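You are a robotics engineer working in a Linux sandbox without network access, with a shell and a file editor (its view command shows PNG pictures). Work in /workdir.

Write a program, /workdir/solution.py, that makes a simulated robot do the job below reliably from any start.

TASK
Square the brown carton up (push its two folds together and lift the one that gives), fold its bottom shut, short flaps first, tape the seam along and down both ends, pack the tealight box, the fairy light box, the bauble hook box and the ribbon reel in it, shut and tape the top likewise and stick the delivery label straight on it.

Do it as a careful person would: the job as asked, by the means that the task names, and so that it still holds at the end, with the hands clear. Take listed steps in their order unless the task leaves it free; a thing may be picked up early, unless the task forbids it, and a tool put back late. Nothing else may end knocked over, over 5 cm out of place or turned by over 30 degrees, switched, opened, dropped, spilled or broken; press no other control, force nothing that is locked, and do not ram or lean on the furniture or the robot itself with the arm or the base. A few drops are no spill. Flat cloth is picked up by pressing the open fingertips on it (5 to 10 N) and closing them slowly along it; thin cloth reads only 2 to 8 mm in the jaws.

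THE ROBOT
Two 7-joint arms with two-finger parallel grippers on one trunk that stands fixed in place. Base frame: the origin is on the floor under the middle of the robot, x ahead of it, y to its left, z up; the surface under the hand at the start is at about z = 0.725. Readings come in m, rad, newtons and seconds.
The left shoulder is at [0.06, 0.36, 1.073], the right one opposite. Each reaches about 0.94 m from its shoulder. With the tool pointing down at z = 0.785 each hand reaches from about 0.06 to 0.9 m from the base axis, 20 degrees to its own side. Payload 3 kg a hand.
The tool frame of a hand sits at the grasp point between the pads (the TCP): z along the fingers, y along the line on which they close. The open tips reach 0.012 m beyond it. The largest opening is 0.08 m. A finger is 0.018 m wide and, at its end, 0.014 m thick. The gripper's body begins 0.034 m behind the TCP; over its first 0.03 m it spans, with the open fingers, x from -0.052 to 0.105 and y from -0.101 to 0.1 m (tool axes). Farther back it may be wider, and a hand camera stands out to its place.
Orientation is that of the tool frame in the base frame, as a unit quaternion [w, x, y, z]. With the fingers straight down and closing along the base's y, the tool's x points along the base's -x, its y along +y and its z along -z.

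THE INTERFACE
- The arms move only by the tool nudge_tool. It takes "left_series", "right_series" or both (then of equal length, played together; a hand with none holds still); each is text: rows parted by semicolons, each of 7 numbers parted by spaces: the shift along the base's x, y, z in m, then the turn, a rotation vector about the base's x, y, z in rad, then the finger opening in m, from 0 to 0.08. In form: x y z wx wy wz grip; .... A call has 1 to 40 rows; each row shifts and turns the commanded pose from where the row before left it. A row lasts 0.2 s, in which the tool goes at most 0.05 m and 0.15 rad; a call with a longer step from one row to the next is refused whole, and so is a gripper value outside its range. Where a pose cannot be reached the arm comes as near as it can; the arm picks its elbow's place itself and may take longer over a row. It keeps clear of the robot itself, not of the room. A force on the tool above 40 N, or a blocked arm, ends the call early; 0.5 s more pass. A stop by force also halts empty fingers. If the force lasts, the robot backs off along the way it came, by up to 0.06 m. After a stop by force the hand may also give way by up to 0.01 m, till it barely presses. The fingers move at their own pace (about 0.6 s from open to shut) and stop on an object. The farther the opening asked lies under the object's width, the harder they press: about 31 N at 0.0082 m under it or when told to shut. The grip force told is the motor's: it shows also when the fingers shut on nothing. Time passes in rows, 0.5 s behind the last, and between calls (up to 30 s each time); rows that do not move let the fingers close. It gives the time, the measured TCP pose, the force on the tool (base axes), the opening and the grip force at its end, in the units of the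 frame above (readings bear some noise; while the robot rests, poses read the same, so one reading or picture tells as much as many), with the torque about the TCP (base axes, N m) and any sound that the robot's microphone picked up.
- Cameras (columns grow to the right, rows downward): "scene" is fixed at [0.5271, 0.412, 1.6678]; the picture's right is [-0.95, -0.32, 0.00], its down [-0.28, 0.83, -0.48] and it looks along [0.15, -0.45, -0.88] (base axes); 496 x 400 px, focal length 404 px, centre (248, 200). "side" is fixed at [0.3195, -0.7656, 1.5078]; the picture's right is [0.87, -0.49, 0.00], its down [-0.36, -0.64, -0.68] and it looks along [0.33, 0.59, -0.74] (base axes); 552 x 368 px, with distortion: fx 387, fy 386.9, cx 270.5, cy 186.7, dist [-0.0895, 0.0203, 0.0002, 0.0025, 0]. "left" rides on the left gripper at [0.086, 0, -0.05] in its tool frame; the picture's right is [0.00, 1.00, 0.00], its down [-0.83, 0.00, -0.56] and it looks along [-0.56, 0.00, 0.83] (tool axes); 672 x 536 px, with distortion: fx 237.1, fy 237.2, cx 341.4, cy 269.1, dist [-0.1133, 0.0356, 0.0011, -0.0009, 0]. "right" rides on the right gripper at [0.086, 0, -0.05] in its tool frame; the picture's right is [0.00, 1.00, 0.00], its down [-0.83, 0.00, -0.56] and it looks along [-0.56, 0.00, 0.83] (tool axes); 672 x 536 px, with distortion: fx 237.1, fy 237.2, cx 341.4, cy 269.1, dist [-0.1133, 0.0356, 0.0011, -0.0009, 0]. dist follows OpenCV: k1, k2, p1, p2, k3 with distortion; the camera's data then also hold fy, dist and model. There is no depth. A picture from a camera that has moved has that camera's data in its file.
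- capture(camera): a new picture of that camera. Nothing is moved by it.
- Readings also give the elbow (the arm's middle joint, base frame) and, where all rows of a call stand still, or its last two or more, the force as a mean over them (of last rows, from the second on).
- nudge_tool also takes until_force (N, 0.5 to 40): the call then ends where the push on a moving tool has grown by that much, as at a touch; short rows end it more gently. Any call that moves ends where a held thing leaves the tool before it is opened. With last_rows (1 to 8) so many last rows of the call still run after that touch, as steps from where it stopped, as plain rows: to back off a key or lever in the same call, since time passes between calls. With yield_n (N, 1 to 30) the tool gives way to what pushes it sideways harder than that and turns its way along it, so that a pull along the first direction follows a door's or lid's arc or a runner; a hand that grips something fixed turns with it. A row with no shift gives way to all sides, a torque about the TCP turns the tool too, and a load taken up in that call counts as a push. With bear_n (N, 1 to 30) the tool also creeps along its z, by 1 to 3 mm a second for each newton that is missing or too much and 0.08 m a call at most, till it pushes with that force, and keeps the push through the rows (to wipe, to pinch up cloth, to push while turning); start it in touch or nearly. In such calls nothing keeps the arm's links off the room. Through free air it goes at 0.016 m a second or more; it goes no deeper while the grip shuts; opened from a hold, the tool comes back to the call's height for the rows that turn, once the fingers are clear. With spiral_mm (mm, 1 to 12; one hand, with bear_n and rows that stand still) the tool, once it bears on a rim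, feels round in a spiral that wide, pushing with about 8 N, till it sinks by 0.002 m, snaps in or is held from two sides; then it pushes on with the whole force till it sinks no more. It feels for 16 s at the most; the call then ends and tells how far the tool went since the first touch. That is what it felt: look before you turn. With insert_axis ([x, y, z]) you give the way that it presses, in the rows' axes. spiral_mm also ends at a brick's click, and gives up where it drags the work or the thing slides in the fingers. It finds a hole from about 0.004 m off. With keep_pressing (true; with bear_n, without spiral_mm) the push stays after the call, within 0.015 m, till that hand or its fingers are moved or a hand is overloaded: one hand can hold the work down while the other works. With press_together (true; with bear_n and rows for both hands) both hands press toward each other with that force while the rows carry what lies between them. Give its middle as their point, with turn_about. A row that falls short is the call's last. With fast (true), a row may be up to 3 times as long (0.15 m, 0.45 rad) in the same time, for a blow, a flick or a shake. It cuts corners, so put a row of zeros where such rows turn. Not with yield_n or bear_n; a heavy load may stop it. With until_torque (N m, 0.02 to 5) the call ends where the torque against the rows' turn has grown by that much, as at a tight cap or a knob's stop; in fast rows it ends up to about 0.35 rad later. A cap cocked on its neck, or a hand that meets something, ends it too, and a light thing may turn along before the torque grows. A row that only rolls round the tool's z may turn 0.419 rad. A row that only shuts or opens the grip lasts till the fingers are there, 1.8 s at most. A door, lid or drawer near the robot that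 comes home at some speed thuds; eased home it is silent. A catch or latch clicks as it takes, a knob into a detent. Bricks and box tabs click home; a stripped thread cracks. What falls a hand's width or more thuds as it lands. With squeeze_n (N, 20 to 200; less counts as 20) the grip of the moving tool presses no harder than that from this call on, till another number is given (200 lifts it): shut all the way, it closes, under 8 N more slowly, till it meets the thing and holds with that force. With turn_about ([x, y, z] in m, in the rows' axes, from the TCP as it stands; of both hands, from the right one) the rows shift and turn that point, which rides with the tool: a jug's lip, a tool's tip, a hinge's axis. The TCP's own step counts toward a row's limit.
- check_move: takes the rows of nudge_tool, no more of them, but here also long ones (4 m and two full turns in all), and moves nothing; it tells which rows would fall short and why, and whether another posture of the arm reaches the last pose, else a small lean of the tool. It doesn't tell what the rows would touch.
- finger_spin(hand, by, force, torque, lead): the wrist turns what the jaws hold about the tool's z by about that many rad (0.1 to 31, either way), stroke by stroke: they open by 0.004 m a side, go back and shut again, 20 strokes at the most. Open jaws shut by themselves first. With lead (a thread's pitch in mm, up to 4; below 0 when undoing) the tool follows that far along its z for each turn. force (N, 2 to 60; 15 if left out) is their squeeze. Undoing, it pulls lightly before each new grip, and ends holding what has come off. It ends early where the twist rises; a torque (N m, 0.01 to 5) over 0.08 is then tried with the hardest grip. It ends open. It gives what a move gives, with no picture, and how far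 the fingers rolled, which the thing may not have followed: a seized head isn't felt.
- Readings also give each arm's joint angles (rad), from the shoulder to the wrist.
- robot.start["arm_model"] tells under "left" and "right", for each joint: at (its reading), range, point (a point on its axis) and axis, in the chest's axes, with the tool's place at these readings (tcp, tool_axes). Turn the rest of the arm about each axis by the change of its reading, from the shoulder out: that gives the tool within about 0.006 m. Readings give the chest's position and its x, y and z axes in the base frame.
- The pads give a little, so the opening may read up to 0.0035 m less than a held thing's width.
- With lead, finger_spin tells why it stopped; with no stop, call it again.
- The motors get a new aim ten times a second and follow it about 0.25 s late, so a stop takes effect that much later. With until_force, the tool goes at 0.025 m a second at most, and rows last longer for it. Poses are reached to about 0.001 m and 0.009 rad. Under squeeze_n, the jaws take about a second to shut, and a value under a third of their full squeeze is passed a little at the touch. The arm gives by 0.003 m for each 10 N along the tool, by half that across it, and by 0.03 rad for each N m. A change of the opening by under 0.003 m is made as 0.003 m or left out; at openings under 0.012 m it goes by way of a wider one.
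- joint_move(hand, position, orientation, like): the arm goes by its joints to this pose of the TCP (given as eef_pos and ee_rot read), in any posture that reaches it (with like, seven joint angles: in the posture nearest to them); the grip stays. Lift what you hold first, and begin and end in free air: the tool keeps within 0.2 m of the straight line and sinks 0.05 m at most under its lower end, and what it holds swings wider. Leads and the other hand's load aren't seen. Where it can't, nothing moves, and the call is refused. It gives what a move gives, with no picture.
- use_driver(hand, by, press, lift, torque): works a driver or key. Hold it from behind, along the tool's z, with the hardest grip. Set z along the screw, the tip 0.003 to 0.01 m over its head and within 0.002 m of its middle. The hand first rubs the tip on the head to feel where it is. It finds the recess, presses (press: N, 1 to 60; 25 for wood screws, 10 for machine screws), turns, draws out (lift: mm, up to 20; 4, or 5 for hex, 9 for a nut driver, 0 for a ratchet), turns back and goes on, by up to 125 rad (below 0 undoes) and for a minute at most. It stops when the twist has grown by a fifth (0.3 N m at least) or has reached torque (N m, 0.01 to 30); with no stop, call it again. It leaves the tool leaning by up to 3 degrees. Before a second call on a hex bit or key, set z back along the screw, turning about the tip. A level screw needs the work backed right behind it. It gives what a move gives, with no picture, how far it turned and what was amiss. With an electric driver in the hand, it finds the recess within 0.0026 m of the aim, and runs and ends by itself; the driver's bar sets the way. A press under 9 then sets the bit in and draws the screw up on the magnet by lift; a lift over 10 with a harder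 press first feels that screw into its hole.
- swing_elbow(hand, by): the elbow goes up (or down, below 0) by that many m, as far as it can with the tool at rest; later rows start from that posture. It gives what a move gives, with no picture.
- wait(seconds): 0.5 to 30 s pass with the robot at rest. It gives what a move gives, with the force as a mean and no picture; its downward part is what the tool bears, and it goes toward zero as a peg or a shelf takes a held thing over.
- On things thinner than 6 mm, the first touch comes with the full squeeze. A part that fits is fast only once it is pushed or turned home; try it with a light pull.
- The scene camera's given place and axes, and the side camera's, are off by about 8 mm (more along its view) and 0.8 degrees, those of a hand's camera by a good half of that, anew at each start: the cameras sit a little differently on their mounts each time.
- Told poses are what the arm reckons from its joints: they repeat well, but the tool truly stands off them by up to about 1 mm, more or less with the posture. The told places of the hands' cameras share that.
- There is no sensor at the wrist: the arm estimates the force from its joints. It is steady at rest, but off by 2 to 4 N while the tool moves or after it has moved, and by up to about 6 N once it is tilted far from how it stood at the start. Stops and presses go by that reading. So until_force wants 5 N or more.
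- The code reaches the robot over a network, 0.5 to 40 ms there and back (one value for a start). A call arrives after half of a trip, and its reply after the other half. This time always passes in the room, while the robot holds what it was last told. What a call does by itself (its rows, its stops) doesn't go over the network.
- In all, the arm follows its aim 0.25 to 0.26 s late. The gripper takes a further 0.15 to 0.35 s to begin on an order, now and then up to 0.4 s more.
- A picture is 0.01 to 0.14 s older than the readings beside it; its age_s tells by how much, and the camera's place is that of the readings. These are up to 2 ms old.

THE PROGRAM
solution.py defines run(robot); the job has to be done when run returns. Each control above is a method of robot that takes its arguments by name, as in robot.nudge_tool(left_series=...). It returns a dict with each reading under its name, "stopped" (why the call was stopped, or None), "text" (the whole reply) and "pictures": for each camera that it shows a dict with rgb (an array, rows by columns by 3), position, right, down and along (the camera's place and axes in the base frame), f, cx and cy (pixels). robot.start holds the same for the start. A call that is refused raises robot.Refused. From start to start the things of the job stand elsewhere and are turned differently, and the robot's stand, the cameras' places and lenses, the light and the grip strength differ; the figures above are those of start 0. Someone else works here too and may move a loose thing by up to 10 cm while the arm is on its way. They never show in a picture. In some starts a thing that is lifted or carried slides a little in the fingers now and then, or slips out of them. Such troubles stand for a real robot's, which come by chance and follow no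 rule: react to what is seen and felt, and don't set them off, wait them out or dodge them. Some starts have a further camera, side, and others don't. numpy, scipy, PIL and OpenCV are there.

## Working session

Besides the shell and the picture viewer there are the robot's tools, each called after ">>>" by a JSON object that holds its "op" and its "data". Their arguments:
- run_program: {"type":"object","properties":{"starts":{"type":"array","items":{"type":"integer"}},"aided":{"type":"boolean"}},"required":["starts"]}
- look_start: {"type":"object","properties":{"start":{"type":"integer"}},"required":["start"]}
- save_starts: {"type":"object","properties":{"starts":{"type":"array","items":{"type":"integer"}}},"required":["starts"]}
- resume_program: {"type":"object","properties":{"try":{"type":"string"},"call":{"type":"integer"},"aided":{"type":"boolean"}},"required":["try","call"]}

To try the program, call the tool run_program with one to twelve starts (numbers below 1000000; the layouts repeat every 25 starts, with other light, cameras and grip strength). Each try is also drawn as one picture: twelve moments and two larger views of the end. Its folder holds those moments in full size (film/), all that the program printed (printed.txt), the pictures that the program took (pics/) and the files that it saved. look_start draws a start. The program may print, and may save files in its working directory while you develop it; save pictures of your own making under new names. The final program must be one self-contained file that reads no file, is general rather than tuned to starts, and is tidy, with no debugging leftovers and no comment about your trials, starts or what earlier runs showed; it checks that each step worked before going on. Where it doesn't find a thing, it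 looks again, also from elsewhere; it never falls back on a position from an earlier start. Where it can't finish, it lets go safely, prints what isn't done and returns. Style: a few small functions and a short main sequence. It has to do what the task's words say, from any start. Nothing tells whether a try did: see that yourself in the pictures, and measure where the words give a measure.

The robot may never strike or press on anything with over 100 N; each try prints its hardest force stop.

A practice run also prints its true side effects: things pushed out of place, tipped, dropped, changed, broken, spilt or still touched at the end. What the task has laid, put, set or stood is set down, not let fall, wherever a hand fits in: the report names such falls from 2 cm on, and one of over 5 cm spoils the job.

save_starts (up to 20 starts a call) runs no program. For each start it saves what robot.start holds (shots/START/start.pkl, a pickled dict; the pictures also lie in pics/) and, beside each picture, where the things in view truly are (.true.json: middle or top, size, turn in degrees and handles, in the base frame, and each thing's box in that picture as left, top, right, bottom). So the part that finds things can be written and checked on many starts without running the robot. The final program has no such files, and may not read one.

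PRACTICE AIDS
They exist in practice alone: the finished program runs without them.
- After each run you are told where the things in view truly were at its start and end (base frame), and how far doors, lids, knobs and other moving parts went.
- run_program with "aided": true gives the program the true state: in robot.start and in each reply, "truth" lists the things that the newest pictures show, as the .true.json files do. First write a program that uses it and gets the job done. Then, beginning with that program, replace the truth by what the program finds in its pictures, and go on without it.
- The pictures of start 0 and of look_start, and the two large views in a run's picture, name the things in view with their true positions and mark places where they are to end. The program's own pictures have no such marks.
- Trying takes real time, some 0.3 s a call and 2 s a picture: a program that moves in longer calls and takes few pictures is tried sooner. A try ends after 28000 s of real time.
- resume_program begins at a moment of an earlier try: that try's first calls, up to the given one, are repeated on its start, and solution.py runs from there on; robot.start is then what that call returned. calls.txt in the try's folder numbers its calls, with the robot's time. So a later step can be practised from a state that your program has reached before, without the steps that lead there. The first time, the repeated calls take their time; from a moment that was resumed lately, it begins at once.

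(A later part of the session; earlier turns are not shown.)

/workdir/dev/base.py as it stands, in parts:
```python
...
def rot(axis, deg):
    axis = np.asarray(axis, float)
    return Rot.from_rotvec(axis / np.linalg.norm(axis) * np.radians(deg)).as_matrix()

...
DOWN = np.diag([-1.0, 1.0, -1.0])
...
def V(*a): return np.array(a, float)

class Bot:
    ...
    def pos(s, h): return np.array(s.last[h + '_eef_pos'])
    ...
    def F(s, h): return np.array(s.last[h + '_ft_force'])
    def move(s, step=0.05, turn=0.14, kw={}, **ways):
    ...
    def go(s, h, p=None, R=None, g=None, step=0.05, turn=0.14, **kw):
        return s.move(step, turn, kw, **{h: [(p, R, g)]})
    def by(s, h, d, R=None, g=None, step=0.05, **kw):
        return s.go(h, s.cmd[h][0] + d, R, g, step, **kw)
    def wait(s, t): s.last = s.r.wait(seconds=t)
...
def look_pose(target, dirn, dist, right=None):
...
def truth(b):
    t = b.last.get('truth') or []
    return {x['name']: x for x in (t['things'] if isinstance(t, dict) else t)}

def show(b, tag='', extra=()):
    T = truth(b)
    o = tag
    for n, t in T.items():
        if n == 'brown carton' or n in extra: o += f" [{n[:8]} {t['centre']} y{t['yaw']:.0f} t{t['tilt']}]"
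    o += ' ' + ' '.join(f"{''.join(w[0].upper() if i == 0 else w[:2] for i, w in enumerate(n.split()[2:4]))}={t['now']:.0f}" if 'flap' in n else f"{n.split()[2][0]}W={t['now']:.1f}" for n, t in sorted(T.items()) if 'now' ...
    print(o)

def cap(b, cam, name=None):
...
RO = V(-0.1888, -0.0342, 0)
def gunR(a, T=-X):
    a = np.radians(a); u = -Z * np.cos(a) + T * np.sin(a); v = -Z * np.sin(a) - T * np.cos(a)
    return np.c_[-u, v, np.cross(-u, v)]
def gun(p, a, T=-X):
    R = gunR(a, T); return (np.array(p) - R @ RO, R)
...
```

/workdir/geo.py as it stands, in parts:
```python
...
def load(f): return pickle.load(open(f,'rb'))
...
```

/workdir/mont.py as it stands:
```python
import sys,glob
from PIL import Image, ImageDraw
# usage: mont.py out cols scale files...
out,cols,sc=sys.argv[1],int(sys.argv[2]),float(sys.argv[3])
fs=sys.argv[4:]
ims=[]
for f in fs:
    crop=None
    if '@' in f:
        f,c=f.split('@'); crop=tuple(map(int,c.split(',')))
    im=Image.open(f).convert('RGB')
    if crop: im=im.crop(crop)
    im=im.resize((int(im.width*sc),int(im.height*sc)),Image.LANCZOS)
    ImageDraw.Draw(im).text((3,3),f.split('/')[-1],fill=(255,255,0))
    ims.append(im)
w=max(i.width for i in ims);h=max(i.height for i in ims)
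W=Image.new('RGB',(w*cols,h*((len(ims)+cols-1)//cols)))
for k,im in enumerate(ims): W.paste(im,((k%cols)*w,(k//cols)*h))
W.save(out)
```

View /workdir/v/a.png

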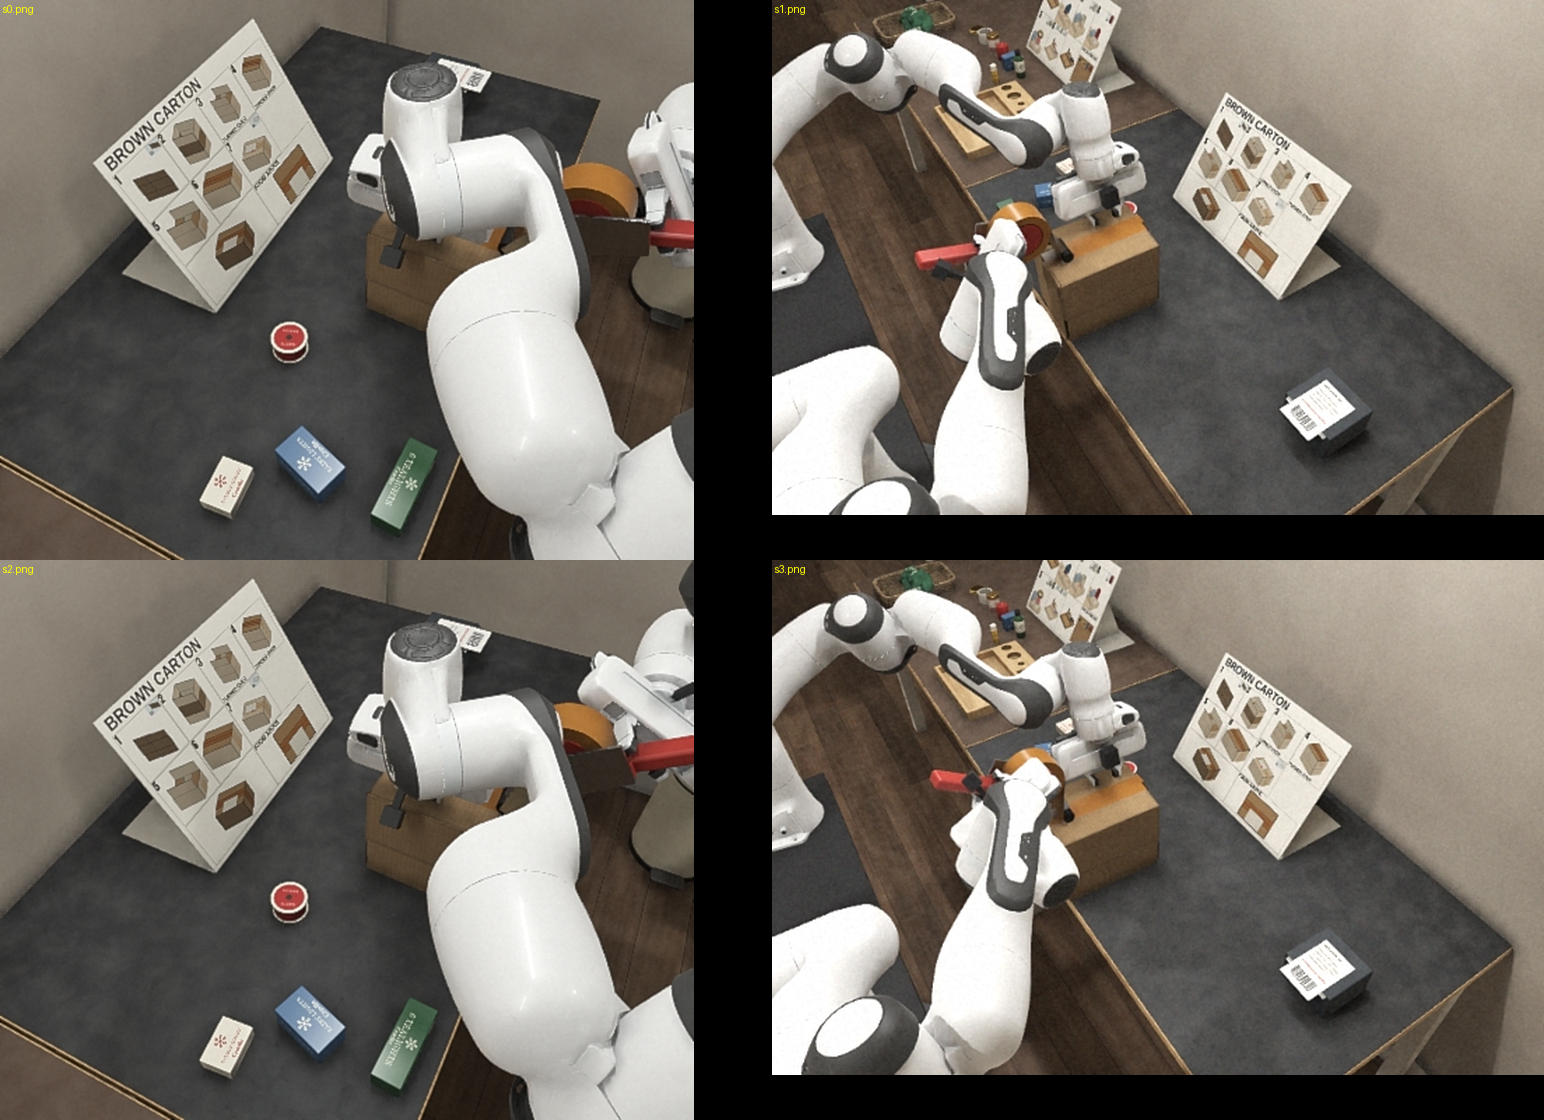

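```bash
cd /workdir; cat > dev/gs.py <<'E'
def gsay(b, tag=''):
    R = b.R('right'); p = b.pos('right') + R @ RO
    T = truth(b)
    extra = [l[7:] for l in b.last['text'].split('\n') if 'heard' in l]
    print(tag, p.round(3), 'F', b.F('right').round().astype(int), 'My', b.last['right_moment'][1], 'w', b.last['right_width'], T.get('brown carton', {}).get('centre'), *extra)
E
cat dev/gs.py >> dev/base.py; cp dev/e2.py dev/e_tape1.py
cat > dev/e2.py <<'E'
def run(robot):
    b = Bot(robot)
    cap(b, 'scene')
    cx, cy, rim = 0.630, -0.141, 0.9025
    top = rim + 0.0018
    xf, xn = 0.743, 0.516
    P = lambda x, z, a: gun(V(x, cy - 0.028 * (x - cx), z), a)
    b.cmd['right'] = P(cx - 0.05, top + 0.007, -20)
    b.move(0.008, right=[P(xn + 0.008, top + 0.008, -20)]); gsay(b, 'end')
    R2 = rot(X, -12) @ rot(Z, -90) @ DOWN
    b.move(left=[(V(cx + 0.06, cy + 0.2, 0.98), R2, 0.04), (V(cx + 0.06, cy + 0.05, 0.98),), (V(cx + 0.06, cy + 0.05, top + 0.02),)])
    b.move(0.004, left=[(V(cx + 0.06, cy + 0.05, top + 0.012 - 0.005),)])
    b.move(0.004, right=[P(xn, top + 0.011, -20), P(xn - 0.006, top + 0.010, -35), P(xn - 0.012, top + 0.006, -50)]); gsay(b, 'corner')
    b.move(0.004, right=[P(xn - 0.012, top - 0.002, -50), P(xn - 0.005, top - 0.004, -50)]); gsay(b, 'corner')
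    for dz in (0.025, 0.05):
        b.move(0.005, right=[P(xn - 0.005, top - dz, -50)]); gsay(b, 'down')
    cap(b, 'scene', 's0'); cap(b, 'side', 's1')
    for a in (-40, -30, -20):
        gap = max(0.012, 0.0288 * np.sin(np.radians(a + 90 - 25.5)))
        b.move(0.005, right=[P(xn - gap + 0.007, top - 0.05, a)]); gsay(b, a)
    b.move(0.005, right=[P(xn - 0.03, top - 0.05, -20)]); gsay(b, 'off')
    b.move(0.005, right=[P(xn - 0.06, top - 0.05, -20)]); gsay(b, 'off')
    p, R = look_pose(V(xn - 0.03, cy, top - 0.04), (0.45, -1, -0.45), 0.22, -X)
    b.move(left=[(V(cx + 0.06, cy + 0.06, 1.0),), (V(cx - 0.1, cy + 0.25, 1.02),), (p, R)])
    cap(b, 'left', 's2'); cap(b, 'side', 's3'); print([k for k in truth(b) if 'brown' not in k])
E
cat dev/base.py dev/e2.py > solution.py; python3 fake.py
```

```text
!! call 13 left short 0.029 at [0.471 0.031 0.927] [ 2.22  1.7  -0.96  2.51 -2.38  1.7   1.2 ]
dry run done 13 calls
```

>>> {"op": "resume_program", "data": {"try": "034_start18", "call": 121, "aided": true}}

```text
start 18: the program crashed; ended at 338 s after 16 calls; force stops 0; side effects: order gun is still touched; picture: runs/035_start18/film.png
truly, at the start (base frame, m): brown carton middle [0.701, -0.12, 0.727], turned -90.0 degrees; tealight box middle [0.569, 0.19, 0.743], turned 88.0 degrees; brown carton inside top [0.656, -0.12, 0.803], turned -90.0 degrees; fairy light box middle [0.695, 0.219, 0.745], turned -19.0 degrees; bauble hook box middle [0.781, 0.293, 0.737], turned -85.0 degrees; ribbon reel middle [0.818, 0.058, 0.74], turned 21.0 degrees; delivery label middle [0.801, -0.645, 0.8], turned -90.0 degrees; brown carton back bottom flap middle [0.612, -0.27, 0.736], turned to 0.0 degrees (shut 90.0, open 0.0); brown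 carton front bottom flap middle [0.612, -0.12, 0.727], turned to 0.0 degrees (shut 90.0, open 0.0); brown carton left bottom flap middle [0.616, -0.085, 0.733], turned to 0.0 degrees (shut 90.0, open 0.0); brown carton back wall middle [0.701, -0.27, 0.736], turned to 178.0 degrees (shut 90.0, open 0.0); brown carton left wall middle [0.701, -0.085, 0.733], turned to 2.0 degrees (shut 90.0, open 0.0); brown carton back top flap middle [0.79, -0.27, 0.736], turned to 0.0 degrees (shut 90.0, open 0.0); brown carton front top flap middle [0.79, -0.12, 0.727], turned to 0.0 degrees (shut 90.0, open 0.0); brown carton left top flap middle [0.786, -0.085, 0.733], turned to 0.0 degrees (shut 90.0, open 0.0)
truly, at the end (base frame, m): brown carton middle [0.635, -0.063, 0.851], turned -180.0 degrees; tealight box middle [0.569, 0.19, 0.743], turned 88.0 degrees; brown carton inside top [0.635, -0.14, 0.896], turned -180.0 degrees; fairy light box middle [0.695, 0.219, 0.745], turned -19.0 degrees; bauble hook box middle [0.781, 0.293, 0.737], turned -85.0 degrees; ribbon reel middle [0.818, 0.058, 0.74], turned 21.0 degrees; delivery label middle [0.801, -0.645, 0.8], turned -90.0 degrees; red tape gun middle [0.456, -0.138, 1.001], turned -2.0 degrees; brown carton right bottom flap middle [0.558, -0.141, 0.898], turned to 89.9 degrees (shut 90.0, open 0.0); brown carton right wall middle [0.52, -0.14, 0.851], turned to 87.5 degrees (shut 90.0, open 0.0); brown carton front bottom flap middle [0.635, -0.101, 0.902], turned to 90.3 degrees (shut 90.0, open 0.0); brown carton right top flap middle [0.52, -0.14, 0.767], turned to 0.1 degrees (shut 90.0, open 0.0); brown carton back bottom flap middle [0.629, -0.178, 0.902], turned to 90.2 degrees (shut 90.0, open 0.0); brown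 carton front top flap middle [0.635, -0.064, 0.763], turned to 1.9 degrees (shut 90.0, open 0.0); brown carton left bottom flap middle [0.706, -0.138, 0.898], turned to 89.9 degrees (shut 90.0, open 0.0); brown carton back wall middle [0.629, -0.217, 0.851], turned to 92.5 degrees (shut 90.0, open 0.0)
truly, parts that move: brown carton back bottom flap turns from 90 (shut) to 0 (open) degrees: 0 at the start, 0 to 90.3 on the way, 90.2 at the end; brown carton front bottom flap turns from 90 (shut) to 0 (open) degrees: 0 at the start, 0 to 90.3 on the way, 90.3 at the end; brown carton left bottom flap turns from 90 (shut) to 0 (open) degrees: 0 at the start, 0 to 90 on the way, 89.9 at the end; brown carton back wall turns from 90 (shut) to 0 (open) degrees: 178 at the start, 92.5 to 178 on the way, 92.5 at the end; brown carton left wall turns from 90 (shut) to 0 (open) degrees: 2 at the start, 2 to 87.5 on the way, 87.5 at the end; brown carton back top flap turns from 90 (shut) to 0 (open) degrees: 0 at the start, 0 to 0 on the way, 0 at the end; brown carton front top flap turns from 90 (shut) to 0 (open) degrees: 0 at the start, 0 to 2.5 on the way, 1.9 at the end; brown carton left top flap turns from 90 (shut) to 0 (open) degrees: 0 at the start, 0 to 0 on the way, 0 at the end
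end [ 0.528 -0.138  0.917] F [ 1 -1 13] My -0.7 w 0.0218 [0.635, -0.062, 0.852] rip, rip
corner [ 0.501 -0.138  0.909] F [-2  1 -5] My 0.46 w 0.0218 [0.636, -0.063, 0.851]
corner [ 0.503 -0.136  0.896] F [-6  0 -4] My 1.21 w 0.0218 [0.636, -0.064, 0.851] rip
down [ 0.504 -0.136  0.875] F [-5  0 -4] My 1.12 w 0.0218 [0.636, -0.064, 0.851] rip
down [ 0.504 -0.136  0.85 ] F [-7  0 -4] My 1.12 w 0.0218 [0.636, -0.064, 0.851] rip
-40 [ 0.503 -0.136  0.851] F [-8  0 -4] My 1.04 w 0.0218 [0.636, -0.064, 0.851] snap
-30 [ 0.498 -0.137  0.853] F [-10   0   1] My 0.89 w 0.0218 [0.636, -0.064, 0.851]
-20 [ 0.491 -0.134  0.857] F [-14   2  11] My 1.14 w 0.0222 [0.636, -0.063, 0.851]
off [ 0.484 -0.136  0.853] F [-1  0 -5] My 0.26 w 0.0218 [0.636, -0.064, 0.851]
off [ 0.455 -0.136  0.853] F [-1  0 -5] My 0.35 w 0.0218 [0.636, -0.064, 0.851]
    left hand out of reach, approached as far as the arm can: row 21 (row 21: joint 5 at its end (1 is at the shoulder); short by 0.004 m and 0.07 rad)
Traceback (most recent call last):
  File "solution.py", line 141, in run
    b.move(left=[(V(cx + 0.06, cy + 0.06, 1.0),), (V(cx - 0.1, cy + 0.25, 1.02),), (p, R)])
    ~~~~~~^^^^^^^^^^^^^^^^^^^^^^^^^^^^^^^^^^^^^^^^^^^^^^^^^^^^^^^^^^^^^^^^^^^^^^^^^^^^^^^^^
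  File "solution.py", line 56, in move
    if (short or s.last['stopped']) and not s.lax and 'until_force' not in kw: raise RuntimeError('abort')
                                                                               ^^^^^^^^^^^^^^^^^^^^^^^^^^^
RuntimeError: abort
```

```bash
cd /workdir; r=$(ls -d runs/* | tail -1); tail -2 $r/calls.txt; rm -f v/a.png; python3 mont.py v/a.png 2 1.2 $r/s0.png $r/s1.png $r/s2.png $r/s3.png
```

```text
136 333.0 s nudge_tool
137 337.8 s nudge_toolTraceback (most recent call last):
  File "/workdir/mont.py", line 11, in <module>
    im=Image.open(f).convert('RGB')
       ~~~~~~~~~~^^^
    fp = builtins.open(filename, "rb")
FileNotFoundError: [Errno 2] No such file or directory: 'runs/035_start18/s2.png'
```

View /workdir/v/a.png

```text
The path /workdir/v/a.png does not exist. Please provide a valid path.
```

```bash
cd /workdir; cp dev/e2.py dev/e_tape2.py
cat > dev/e2.py <<'E'
def run(robot):
    b = Bot(robot)
    cx, cy, top = 0.632, -0.14, 0.9043
    b.move(left=[(V(0.55, 0.2, 1.05), DOWN)])
    RG = rot(Z, 5) @ DOWN; gp = V(0.725, -0.483, 0.754) + rot(Z, 5) @ V(-0.05, -0.017, 0)
    b.move(right=[(b.cmd['right'][0] + 0.14 * Z,), (V(0.6, -0.45, 1.12), gunR(0))])
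    b.move(turn=0.1, right=[(gp + 0.22 * Z, RG), (gp + 0.02 * Z,)]); gsay(b)
    b.go('right', gp + 0.0005 * Z, step=0.005); gsay(b); b.go('right', g=0.06); b.by('right', 0.15 * Z)
    p, R = look_pose(V(0.97, -0.1, 0.88), (1, 0, -0.5), 0.3, -Y)
    b.lax = True
    b.move(right=[(V(0.6, -0.35, 1.1),), (V(0.76, -0.2, 1.05), rot(Y, -30) @ DOWN)]); cap(b, 'right', 's0')
    b.move(right=[(V(0.83, -0.15, 0.98), rot(Z, 180) @ DOWN)]); cap(b, 'right', 's1')
    b.move(right=[(V(0.7, -0.15, 1.05), rot(Z, 90) @ DOWN), (V(0.46, -0.15, 1.0), DOWN), (V(0.46, -0.15, 0.92), DOWN)]); cap(b, 'right', 's2')
    b.move(right=[(V(0.46, -0.15, 1.05), DOWN), (V(0.6, -0.4, 1.05), DOWN)]); cap(b, 'side', 's3'); show(b)
E
cat dev/base.py dev/e2.py > solution.py; python3 fake.py
```

```text
dry run done 10 calls
```

>>> {"op": "resume_program", "data": {"try": "035_start18", "call": 137, "aided": true}}

```text
start 18: the program ran to its end; ended at 367 s after 14 calls; force stops 0; side effects: none; picture: runs/036_start18/film.png
truly, at the start (base frame, m): brown carton middle [0.701, -0.12, 0.727], turned -90.0 degrees; tealight box middle [0.569, 0.19, 0.743], turned 88.0 degrees; brown carton inside top [0.656, -0.12, 0.803], turned -90.0 degrees; fairy light box middle [0.695, 0.219, 0.745], turned -19.0 degrees; bauble hook box middle [0.781, 0.293, 0.737], turned -85.0 degrees; ribbon reel middle [0.818, 0.058, 0.74], turned 21.0 degrees; delivery label middle [0.801, -0.645, 0.8], turned -90.0 degrees; brown carton back bottom flap middle [0.612, -0.27, 0.736], turned to 0.0 degrees (shut 90.0, open 0.0); brown carton front bottom flap middle [0.612, -0.12, 0.727], turned to 0.0 degrees (shut 90.0, open 0.0); brown carton left bottom flap middle [0.616, -0.085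, 0.733], turned to 0.0 degrees (shut 90.0, open 0.0); brown carton back wall middle [0.701, -0.27, 0.736], turned to 178.0 degrees (shut 90.0, open 0.0); brown carton left wall middle [0.701, -0.085, 0.733], turned to 2.0 degrees (shut 90.0, open 0.0); brown carton back top flap middle [0.79, -0.27, 0.736], turned to 0.0 degrees (shut 90.0, open 0.0); brown carton front top flap middle [0.79, -0.12, 0.727], turned to 0.0 degrees (shut 90.0, open 0.0); brown carton left top flap middle [0.786, -0.085, 0.733], turned to 0.0 degrees (shut 90.0, open 0.0)
truly, at the end (base frame, m): brown carton middle [0.635, -0.063, 0.851], turned -180.0 degrees; tealight box middle [0.569, 0.19, 0.743], turned 88.0 degrees; brown carton inside top [0.635, -0.14, 0.896], turned -180.0 degrees; fairy light box middle [0.695, 0.219, 0.745], turned -19.0 degrees; bauble hook box middle [0.781, 0.293, 0.737], turned -85.0 degrees; ribbon reel middle [0.818, 0.058, 0.74], turned 21.0 degrees; delivery label middle [0.801, -0.645, 0.8], turned -90.0 degrees; brown carton left bottom flap middle [0.706, -0.138, 0.898], turned to 89.9 degrees (shut 90.0, open 0.0); brown carton left wall middle [0.744, -0.14, 0.851], turned to 87.5 degrees (shut 90.0, open 0.0); brown carton front bottom flap middle [0.635, -0.101, 0.902], turned to 90.3 degrees (shut 90.0, open 0.0); brown carton back bottom flap middle [0.629, -0.178, 0.902], turned to 90.2 degrees (shut 90.0, open 0.0); brown carton left top flap middle [0.744, -0.14, 0.767], turned to 0.0 degrees (shut 90.0, open 0.0); brown carton back wall middle [0.629, -0.217, 0.851], turned to 92.5 degrees (shut 90.0, open 0.0); brown carton right bottom flap middle [0.558, -0.141, 0.898], turned to 89.9 degrees (shut 90.0, open 0.0); carton leaflet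 middle [1.055, -0.155, 0.858], turned -90.0 degrees; brown carton back top flap middle [0.629, -0.216, 0.763], turned to 0.5 degrees (shut 90.0, open 0.0)
truly, parts that move: brown carton back bottom flap turns from 90 (shut) to 0 (open) degrees: 0 at the start, 0 to 90.3 on the way, 90.2 at the end; brown carton front bottom flap turns from 90 (shut) to 0 (open) degrees: 0 at the start, 0 to 90.3 on the way, 90.3 at the end; brown carton left bottom flap turns from 90 (shut) to 0 (open) degrees: 0 at the start, 0 to 90 on the way, 89.9 at the end; brown carton back wall turns from 90 (shut) to 0 (open) degrees: 178 at the start, 92.5 to 178 on the way, 92.5 at the end; brown carton left wall turns from 90 (shut) to 0 (open) degrees: 2 at the start, 2 to 87.5 on the way, 87.5 at the end; brown carton back top flap turns from 90 (shut) to 0 (open) degrees: 0 at the start, 0 to 0.5 on the way, 0.5 at the end; brown carton front top flap turns from 90 (shut) to 0 (open) degrees: 0 at the start, 0 to 2.5 on the way, 1.9 at the end; brown carton left top flap turns from 90 (shut) to 0 (open) degrees: 0 at the start, 0 to 0 on the way, 0 at the end
 [ 0.868 -0.521  0.775] F [ 0 -1 -5] My 0.24 w 0.0218 [0.635, -0.063, 0.851]
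 [ 0.868 -0.521  0.756] F [ 0 -1 -3] My 0.33 w 0.0218 [0.635, -0.063, 0.851]
    right hand out of reach, approached as far as the arm can: row 2 (row 2: joint 4 at its end (1 is at the shoulder); short by 0.007 m and 0.07 rad)
    right hand out of reach, approached as far as the arm can: row 1 (row 1: joint 4 at its end (1 is at the shoulder); short by 0.015 m and 0.122 rad)
 [brown ca [0.635, -0.063, 0.851] y-180 t90] Bbo=90 Bto=0 bW=92.5 Fbo=90 Lbo=90 Lto=0 lW=87.5 Rbo=90
```

```bash
cd /workdir; r=$(ls -d runs/* | tail -1); tail -2 $r/calls.txt; rm -f v/a.png; python3 mont.py v/a.png 2 1.2 $r/s0.png $r/s1.png $r/s2.png $r/s3.png
```

```text
150 367.1 s nudge_tool
151 367.1 s capture
```

View /workdir/v/a.png

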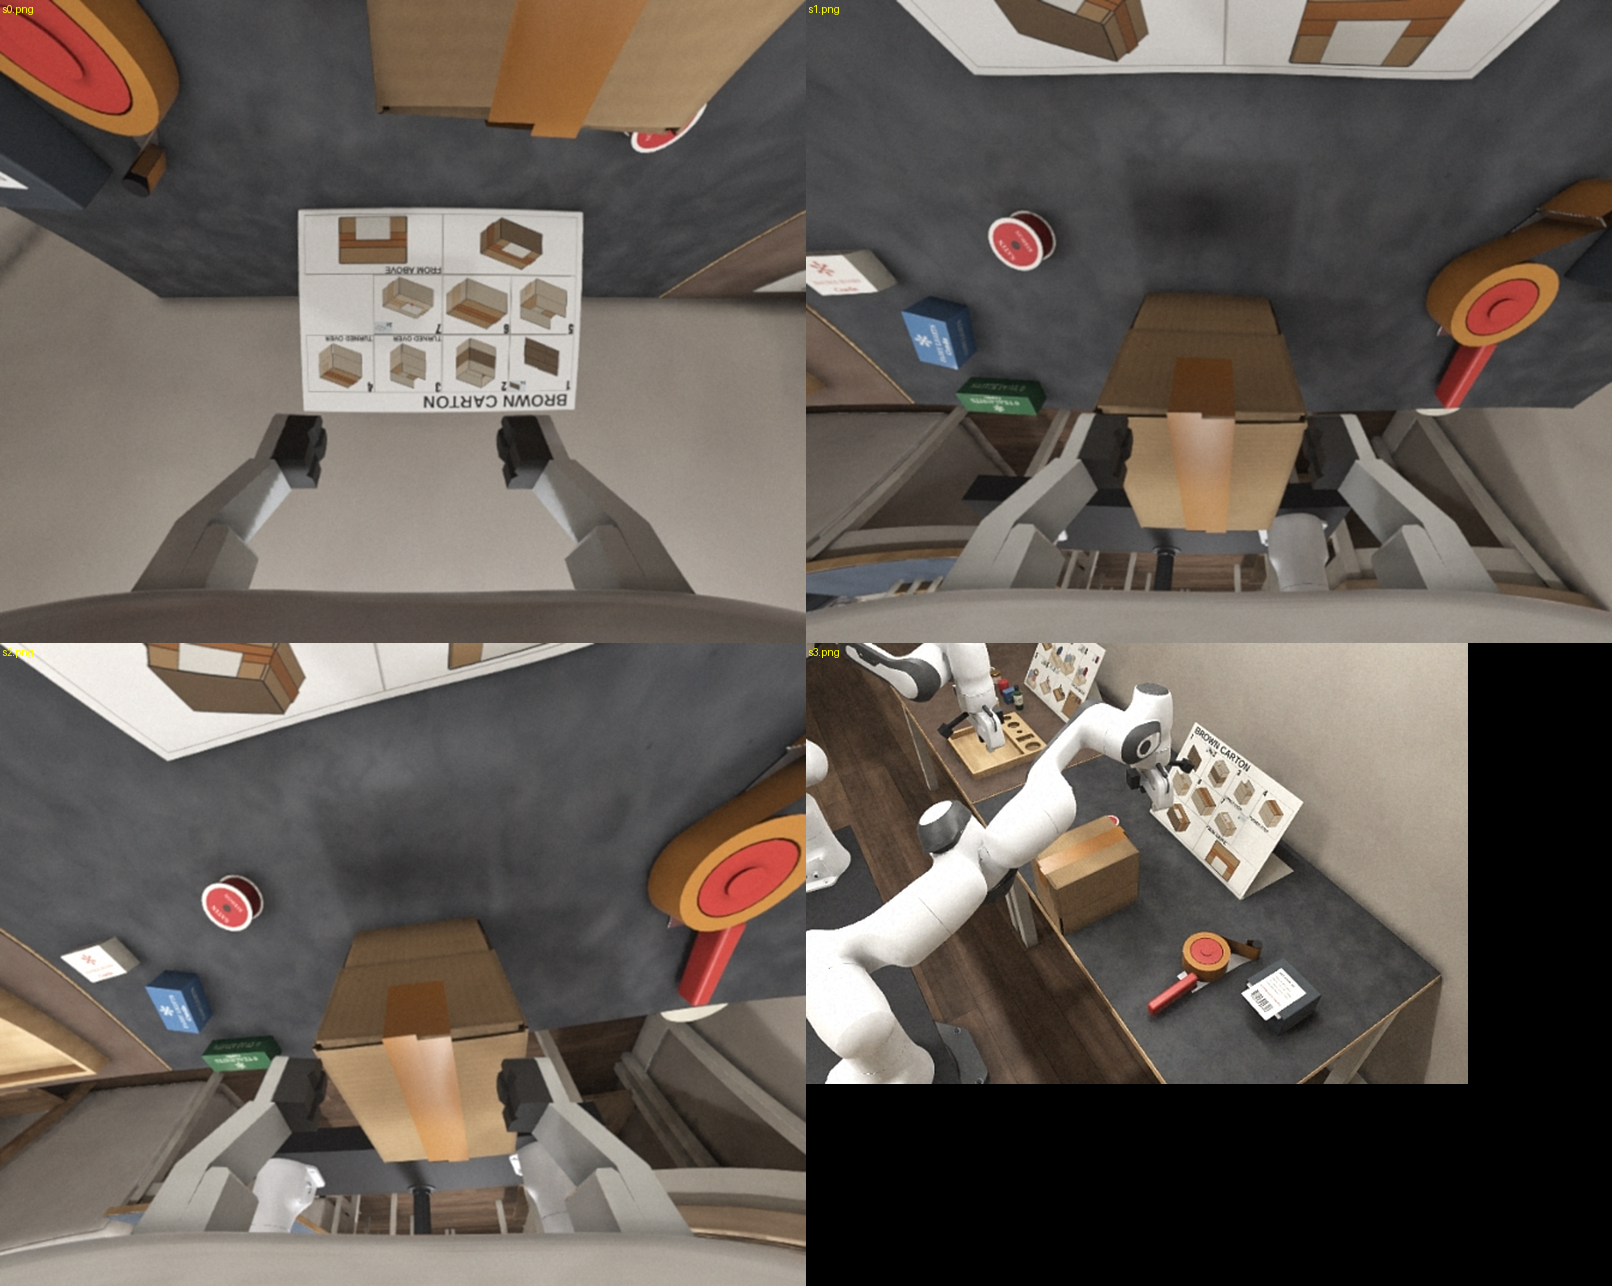

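```bash
cd /workdir; python3 - <<'E'
from geo import *
p=load('runs/036_start18/s0.pkl'); q=load('runs/036_start18/s1.pkl')
im=cv2.rotate(p['rgb'][165:350,240:495,::-1].copy(),cv2.ROTATE_180); im=cv2.resize(im,None,fx=4,fy=4,interpolation=cv2.INTER_CUBIC)
i2=cv2.rotate(q['rgb'][0:80,150:640,::-1].copy(),cv2.ROTATE_180); i2=cv2.resize(i2,(1020,166))
cv2.imwrite('v/a.png',np.vstack([im,i2]))
E
grep -l "goal" shots/*/pics/*.true.json | head -3; python3 - <<'E'
import json
t=json.load(open('/workdir/shots/18/pics/000_scene.true.json')) if False else None
import glob
for f in glob.glob('/workdir/shots/18/pics/*.true.json'):
    d=json.load(open(f)); print(f,[k for k in d],[x for x in d['things'] if 'label' in x['name'] or 'goal' in x['name'] or 'feed' in x['name']])
E
```

```text
/workdir/shots/18/pics/000_side.true.json ['time_s', 'things'] [{'name': 'delivery label', 'centre': [0.801, -0.645, 0.8], 'size': [0.076, 0.114, 0.0], 'yaw': -90.0, 'tilt': 0, 'foot_top_z': [0.799, 0.801], 'box': [363, 271, 417, 315]}]
/workdir/shots/18/pics/000_scene.true.json ['time_s', 'things'] [{'name': 'delivery label', 'centre': [0.801, -0.645, 0.8], 'size': [0.076, 0.114, 0.0], 'yaw': -90.0, 'tilt': 0, 'foot_top_z': [0.799, 0.801], 'box': [306, 42, 351, 66]}]
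/workdir/shots/18/pics/000_right.true.json ['time_s', 'things'] [{'name': 'delivery label', 'centre': [0.801, -0.645, 0.8], 'size': [0.076, 0.114, 0.0], 'yaw': -90.0, 'tilt': 0, 'foot_top_z': [0.799, 0.801], 'box': [102, 300, 163, 340]}]
/workdir/shots/18/pics/000_left.true.json ['time_s', 'things'] [{'name': 'delivery label', 'centre': [0.801, -0.645, 0.8], 'size': [0.076, 0.114, 0.0], 'yaw': -90.0, 'tilt': 0, 'foot_top_z': [0.799, 0.801]}]
```

View /workdir/v/a.png

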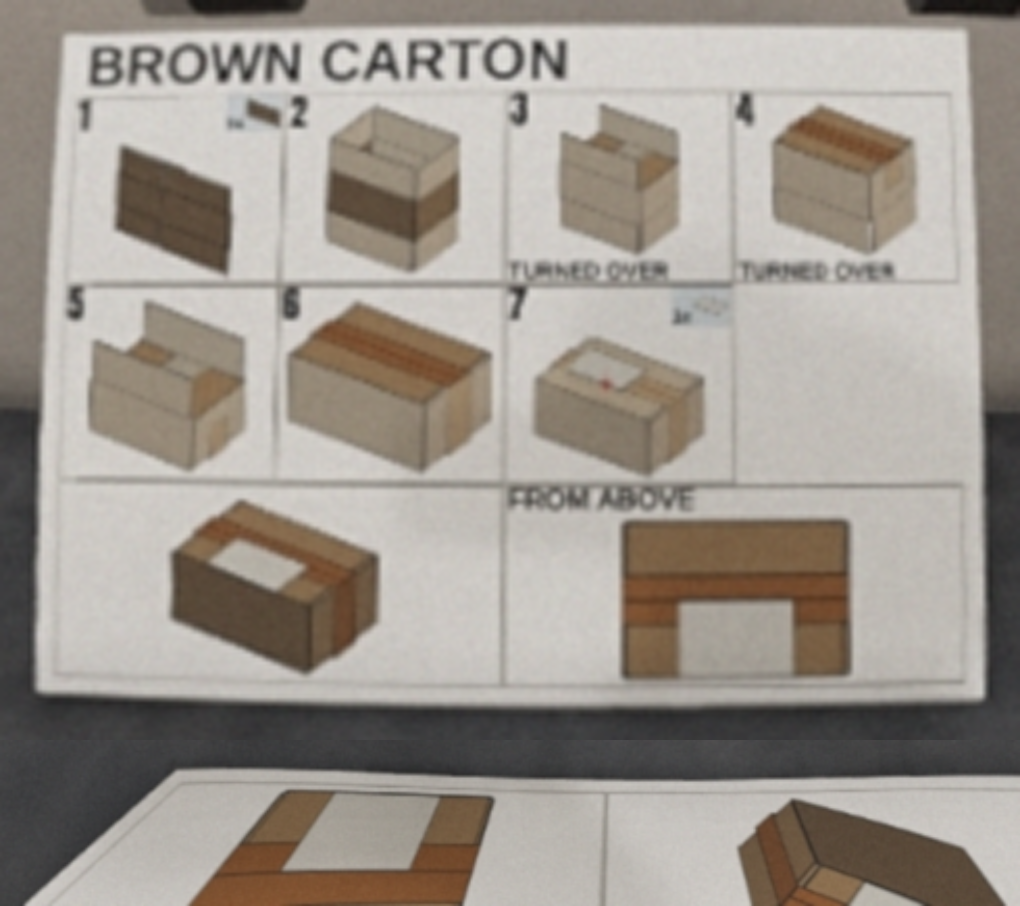

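```bash
cd /workdir
python3 - <<'E'
from geo import *
import json,glob
for s in range(25):
    T={}
    for f in glob.glob(f'shots/{s}/pics/*.true.json'):
        for t in json.load(open(f))['things']: T[t['name']]=t
    g=lambda n:(f"{T[n]['centre'][0]:.2f},{T[n]['centre'][1]:.2f},{T[n]['yaw']:.0f}" if n in T else '-').ljust(16)
    print(str(s).rjust(2),*[g(n) for n in ('brown carton','tealight box','fairy light box','bauble hook box','ribbon reel','red tape gun','delivery label','carton leaflet')])
E
python3 mont.py v/a.png 3 2.2 runs/004_start3/look0.png@60,240,300,440 runs/004_start3/look1.png@0,160,260,400 runs/004_start3/look3.png@180,280,420,460 runs/004_start3/look4.png@260,280,500,420 runs/004_start3/look7.png@100,0,340,220 runs/004_start3/look7.png@340,0,580,220
```

```text
 0 0.68,-0.05,-72   0.61,0.19,-115   0.72,0.16,15     0.91,0.11,-79    0.67,0.32,-57    0.84,-0.39,-12   0.72,-0.57,-86   -               
 1 0.72,-0.01,-88   0.83,0.18,-91    0.68,0.29,-162   0.81,0.36,52     0.70,0.18,64     -                0.74,-0.63,-107  -               
 2 0.69,-0.10,-98   0.64,0.24,-108   0.70,0.09,-83    0.89,0.19,-109   0.78,0.10,-10    -                0.76,-0.65,-84   -               
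 3 0.70,-0.02,-90   0.55,0.25,84     0.77,0.15,-94    0.85,0.22,-100   0.71,0.30,-17    0.72,-0.38,5     0.80,-0.55,-90   -               
 4 0.65,-0.11,-96   0.69,0.09,111    0.71,0.25,48     0.90,0.13,-139   0.93,0.25,-41    0.72,-0.48,-4    0.88,-0.64,-104  -               
 5 0.70,0.03,-78    0.91,0.28,-5     0.67,0.21,38     0.88,0.10,-91    0.81,0.36,74     0.77,-0.41,10    0.72,-0.61,-83   -               
 6 0.66,-0.13,-73   0.81,0.06,-30    0.63,0.07,159    0.88,-0.11,89    0.68,0.21,-162   0.74,-0.48,3     0.84,-0.66,-124  -               
 7 0.69,-0.05,-70   0.68,0.34,114    0.75,0.15,-110   0.63,0.13,-94    0.91,0.23,-49    -                0.88,-0.59,-90   -               
 8 0.66,-0.16,-81   0.63,0.10,77     0.68,0.24,135    0.87,0.20,73     0.80,0.31,147    -                0.70,-0.69,-108  -               
 9 0.70,-0.12,-90   0.60,0.23,-2     0.79,0.21,-32    0.69,0.15,-144   0.88,-0.04,-20   0.72,-0.48,5     0.80,-0.65,-90   -               
10 0.70,-0.12,-90   0.58,0.08,-46    0.77,0.29,66     0.90,-0.08,174   0.89,0.17,135    0.72,-0.48,5     0.80,-0.65,-90   -               
11 0.70,-0.07,-90   0.60,0.15,-17    0.68,0.30,-131   0.74,0.11,51     0.90,0.11,29     -                0.80,-0.59,-90   -               
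12 0.66,-0.01,-83   0.61,0.29,-156   0.83,0.15,-121   0.86,-0.05,-133  0.76,0.27,-65    0.73,-0.41,9     0.75,-0.59,-97   -               
13 0.69,-0.11,-83   0.69,0.23,125    0.91,0.27,-13    0.68,0.10,146    0.84,0.06,-133   0.76,-0.44,3     0.88,-0.60,-108  -               
14 0.68,-0.01,-92   0.60,0.18,62     0.87,0.19,168    0.86,0.01,7      0.75,0.19,165    -                0.91,-0.59,-87   -               
15 0.69,-0.06,-70   0.64,0.27,-41    0.82,0.32,35     0.71,0.14,117    0.94,0.25,80     -                0.80,-0.62,-117  -               
16 0.67,-0.10,-74   0.61,0.10,-28    0.70,0.23,105    0.59,0.27,30     0.79,0.11,152    0.70,-0.45,2     0.83,-0.66,-69   -               
17 0.65,-0.07,-82   0.69,0.26,-172   0.87,0.33,-11    0.92,0.18,25     0.76,0.14,-106   0.83,-0.43,2     0.89,-0.62,-105  -               
18 0.70,-0.12,-90   0.57,0.19,88     0.69,0.22,-19    0.78,0.29,-85    0.82,0.06,21     -                0.80,-0.65,-90   -               
19 0.72,-0.11,-75   0.69,0.10,149    0.87,0.07,130    0.72,0.23,42     0.88,0.27,176    -                0.79,-0.70,-71   -               
20 0.71,-0.15,-115  0.78,0.07,-92    0.74,0.22,-150   0.61,0.07,55     0.86,0.24,118    -                0.86,-0.66,-94   -               
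21 0.66,-0.14,-75   0.62,0.19,171    0.66,0.09,-53    0.81,0.00,-107   0.77,0.18,-128   0.71,-0.48,26    0.71,-0.71,-71   -               
22 0.72,-0.10,-90   0.64,0.17,5      0.72,0.09,3      0.90,0.09,151    0.60,0.06,-159   0.76,-0.48,0     0.80,-0.66,-101  -               
23 0.70,-0.05,-75   0.69,0.16,-128   0.90,0.33,-43    0.84,0.20,-99    0.76,0.33,-84    -                0.73,-0.64,-78   -               
24 0.68,-0.08,-80   0.70,0.33,-105   0.84,0.04,-63    0.81,0.34,-67    0.79,0.19,-11    0.84,-0.44,3     0.82,-0.60,-95   -               
```

View /workdir/v/a.png

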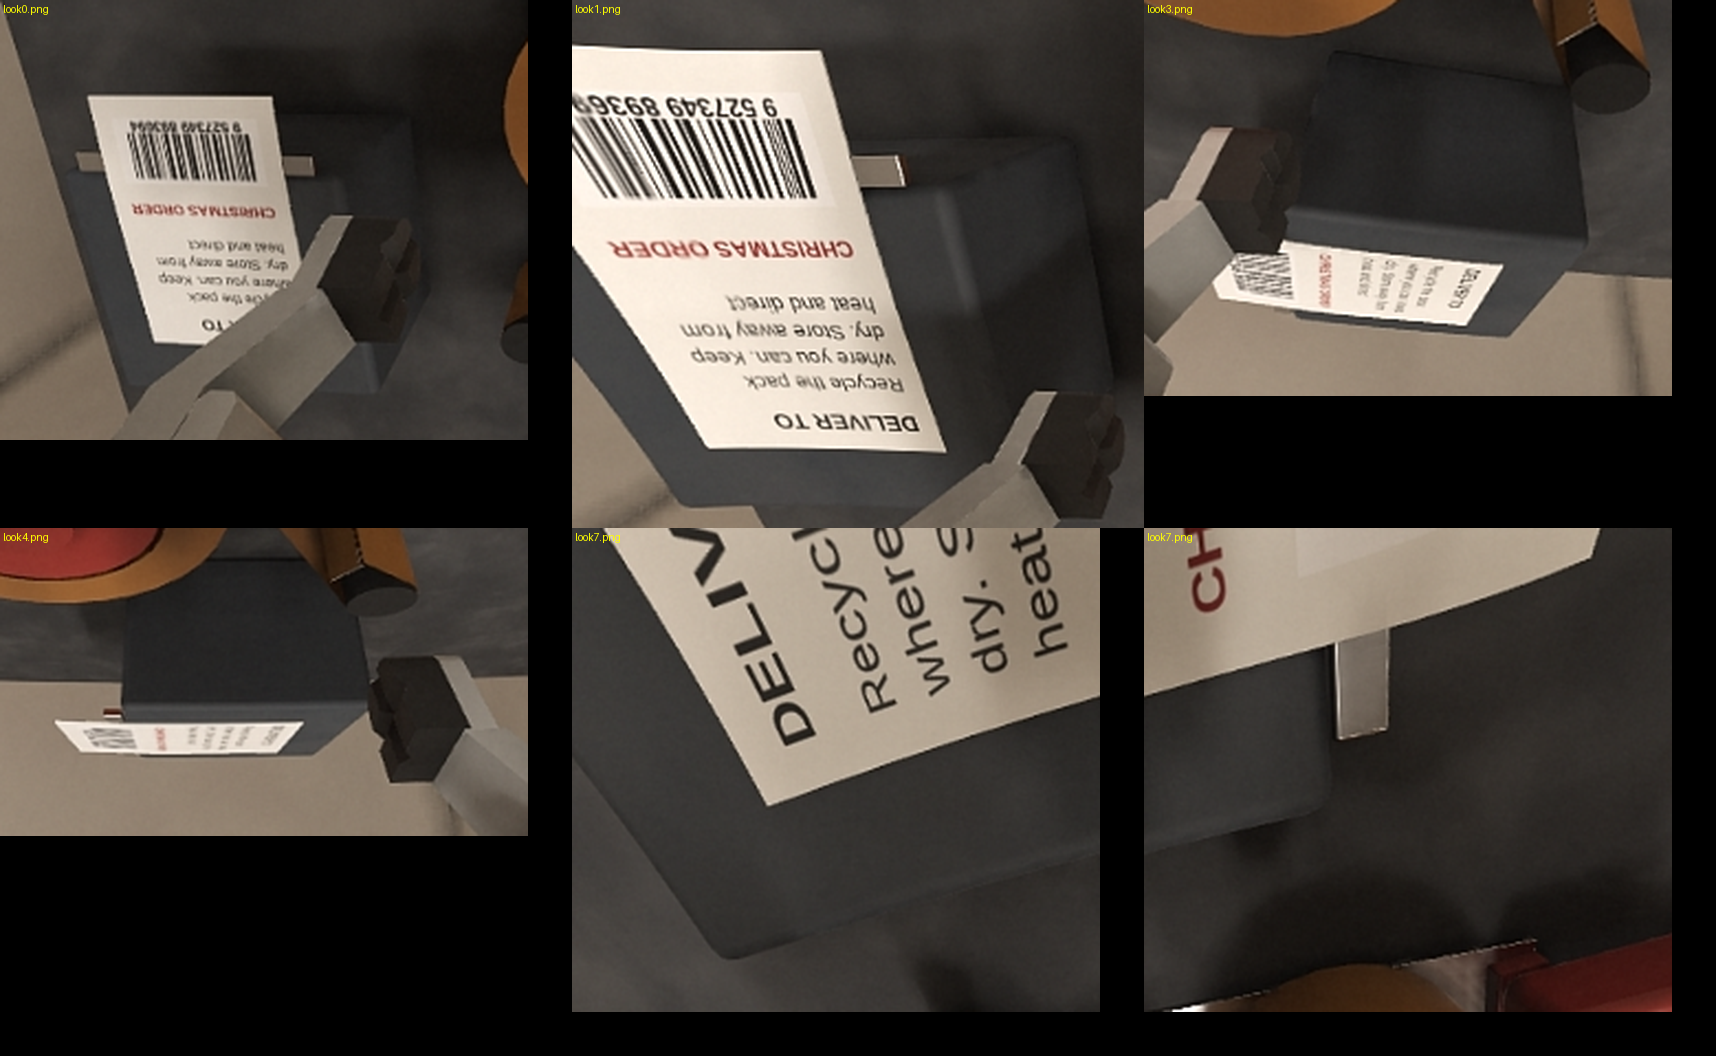

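```bash
cd /workdir; sed -n 138,146p runs/036_start18/calls.txt; cat > dev/e2.py <<'E'
def run(robot):
    b = Bot(robot)
    def L(tag):
        t = truth(b).get('delivery label'); extra = [l[7:] for l in b.last['text'].split('\n') if 'heard' in l]
        print(tag, b.pos('right').round(3), b.F('right').round(1), b.last['right_width'], t and (t['centre'], t['yaw'], t['tilt'], t['foot_top_z']), *extra)
    R = lambda be: rot(Y, be - 90) @ rot(Z, 90) @ DOWN
    tip = lambda p, be, g=None: (np.array(p) - 0.012 * R(be)[:, 2], R(be), g)
    e = V(0.744, -0.645, 0.80)
    b.move(right=[tip(e + V(-0.06, 0, 0.12), 60, 0.03), tip(e + V(-0.03, 0, 0.0), 33)]); cap(b, 'right', 's0'); cap(b, 'side')
    b.move(0.01, right=[tip(e + V(0.018, 0, 0), 33)]); L('in')
    b.go('right', g=0.0); L('shut'); cap(b, 'right', 's1')
    for k in range(1, 6):
        b.move(0.005, right=[tip(e + V(0.018 - 0.004 * k, 0, 0.016 * k), 33)]); L(k)
        if k == 2: cap(b, 'right', 's2')
    cap(b, 'right', 's3'); cap(b, 'side', 's4')
    b.move(0.01, right=[tip(e + V(-0.03, 0, 0.14), 33)]); L('up'); b.wait(2); L('up')
    cap(b, 'right', 's5'); cap(b, 'side', 's6')
E
cat dev/base.py dev/e2.py > solution.py; python3 fake.py
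```

```text
138 342.6 s nudge_tool
139 345.5 s nudge_tool
140 351.5 s nudge_tool
141 352.9 s nudge_tool
142 354.0 s nudge_tool
143 355.3 s nudge_tool
144 358.8 s nudge_tool
145 358.9 s capture
146 364.6 s nudge_tool
dry run done 9 calls
```

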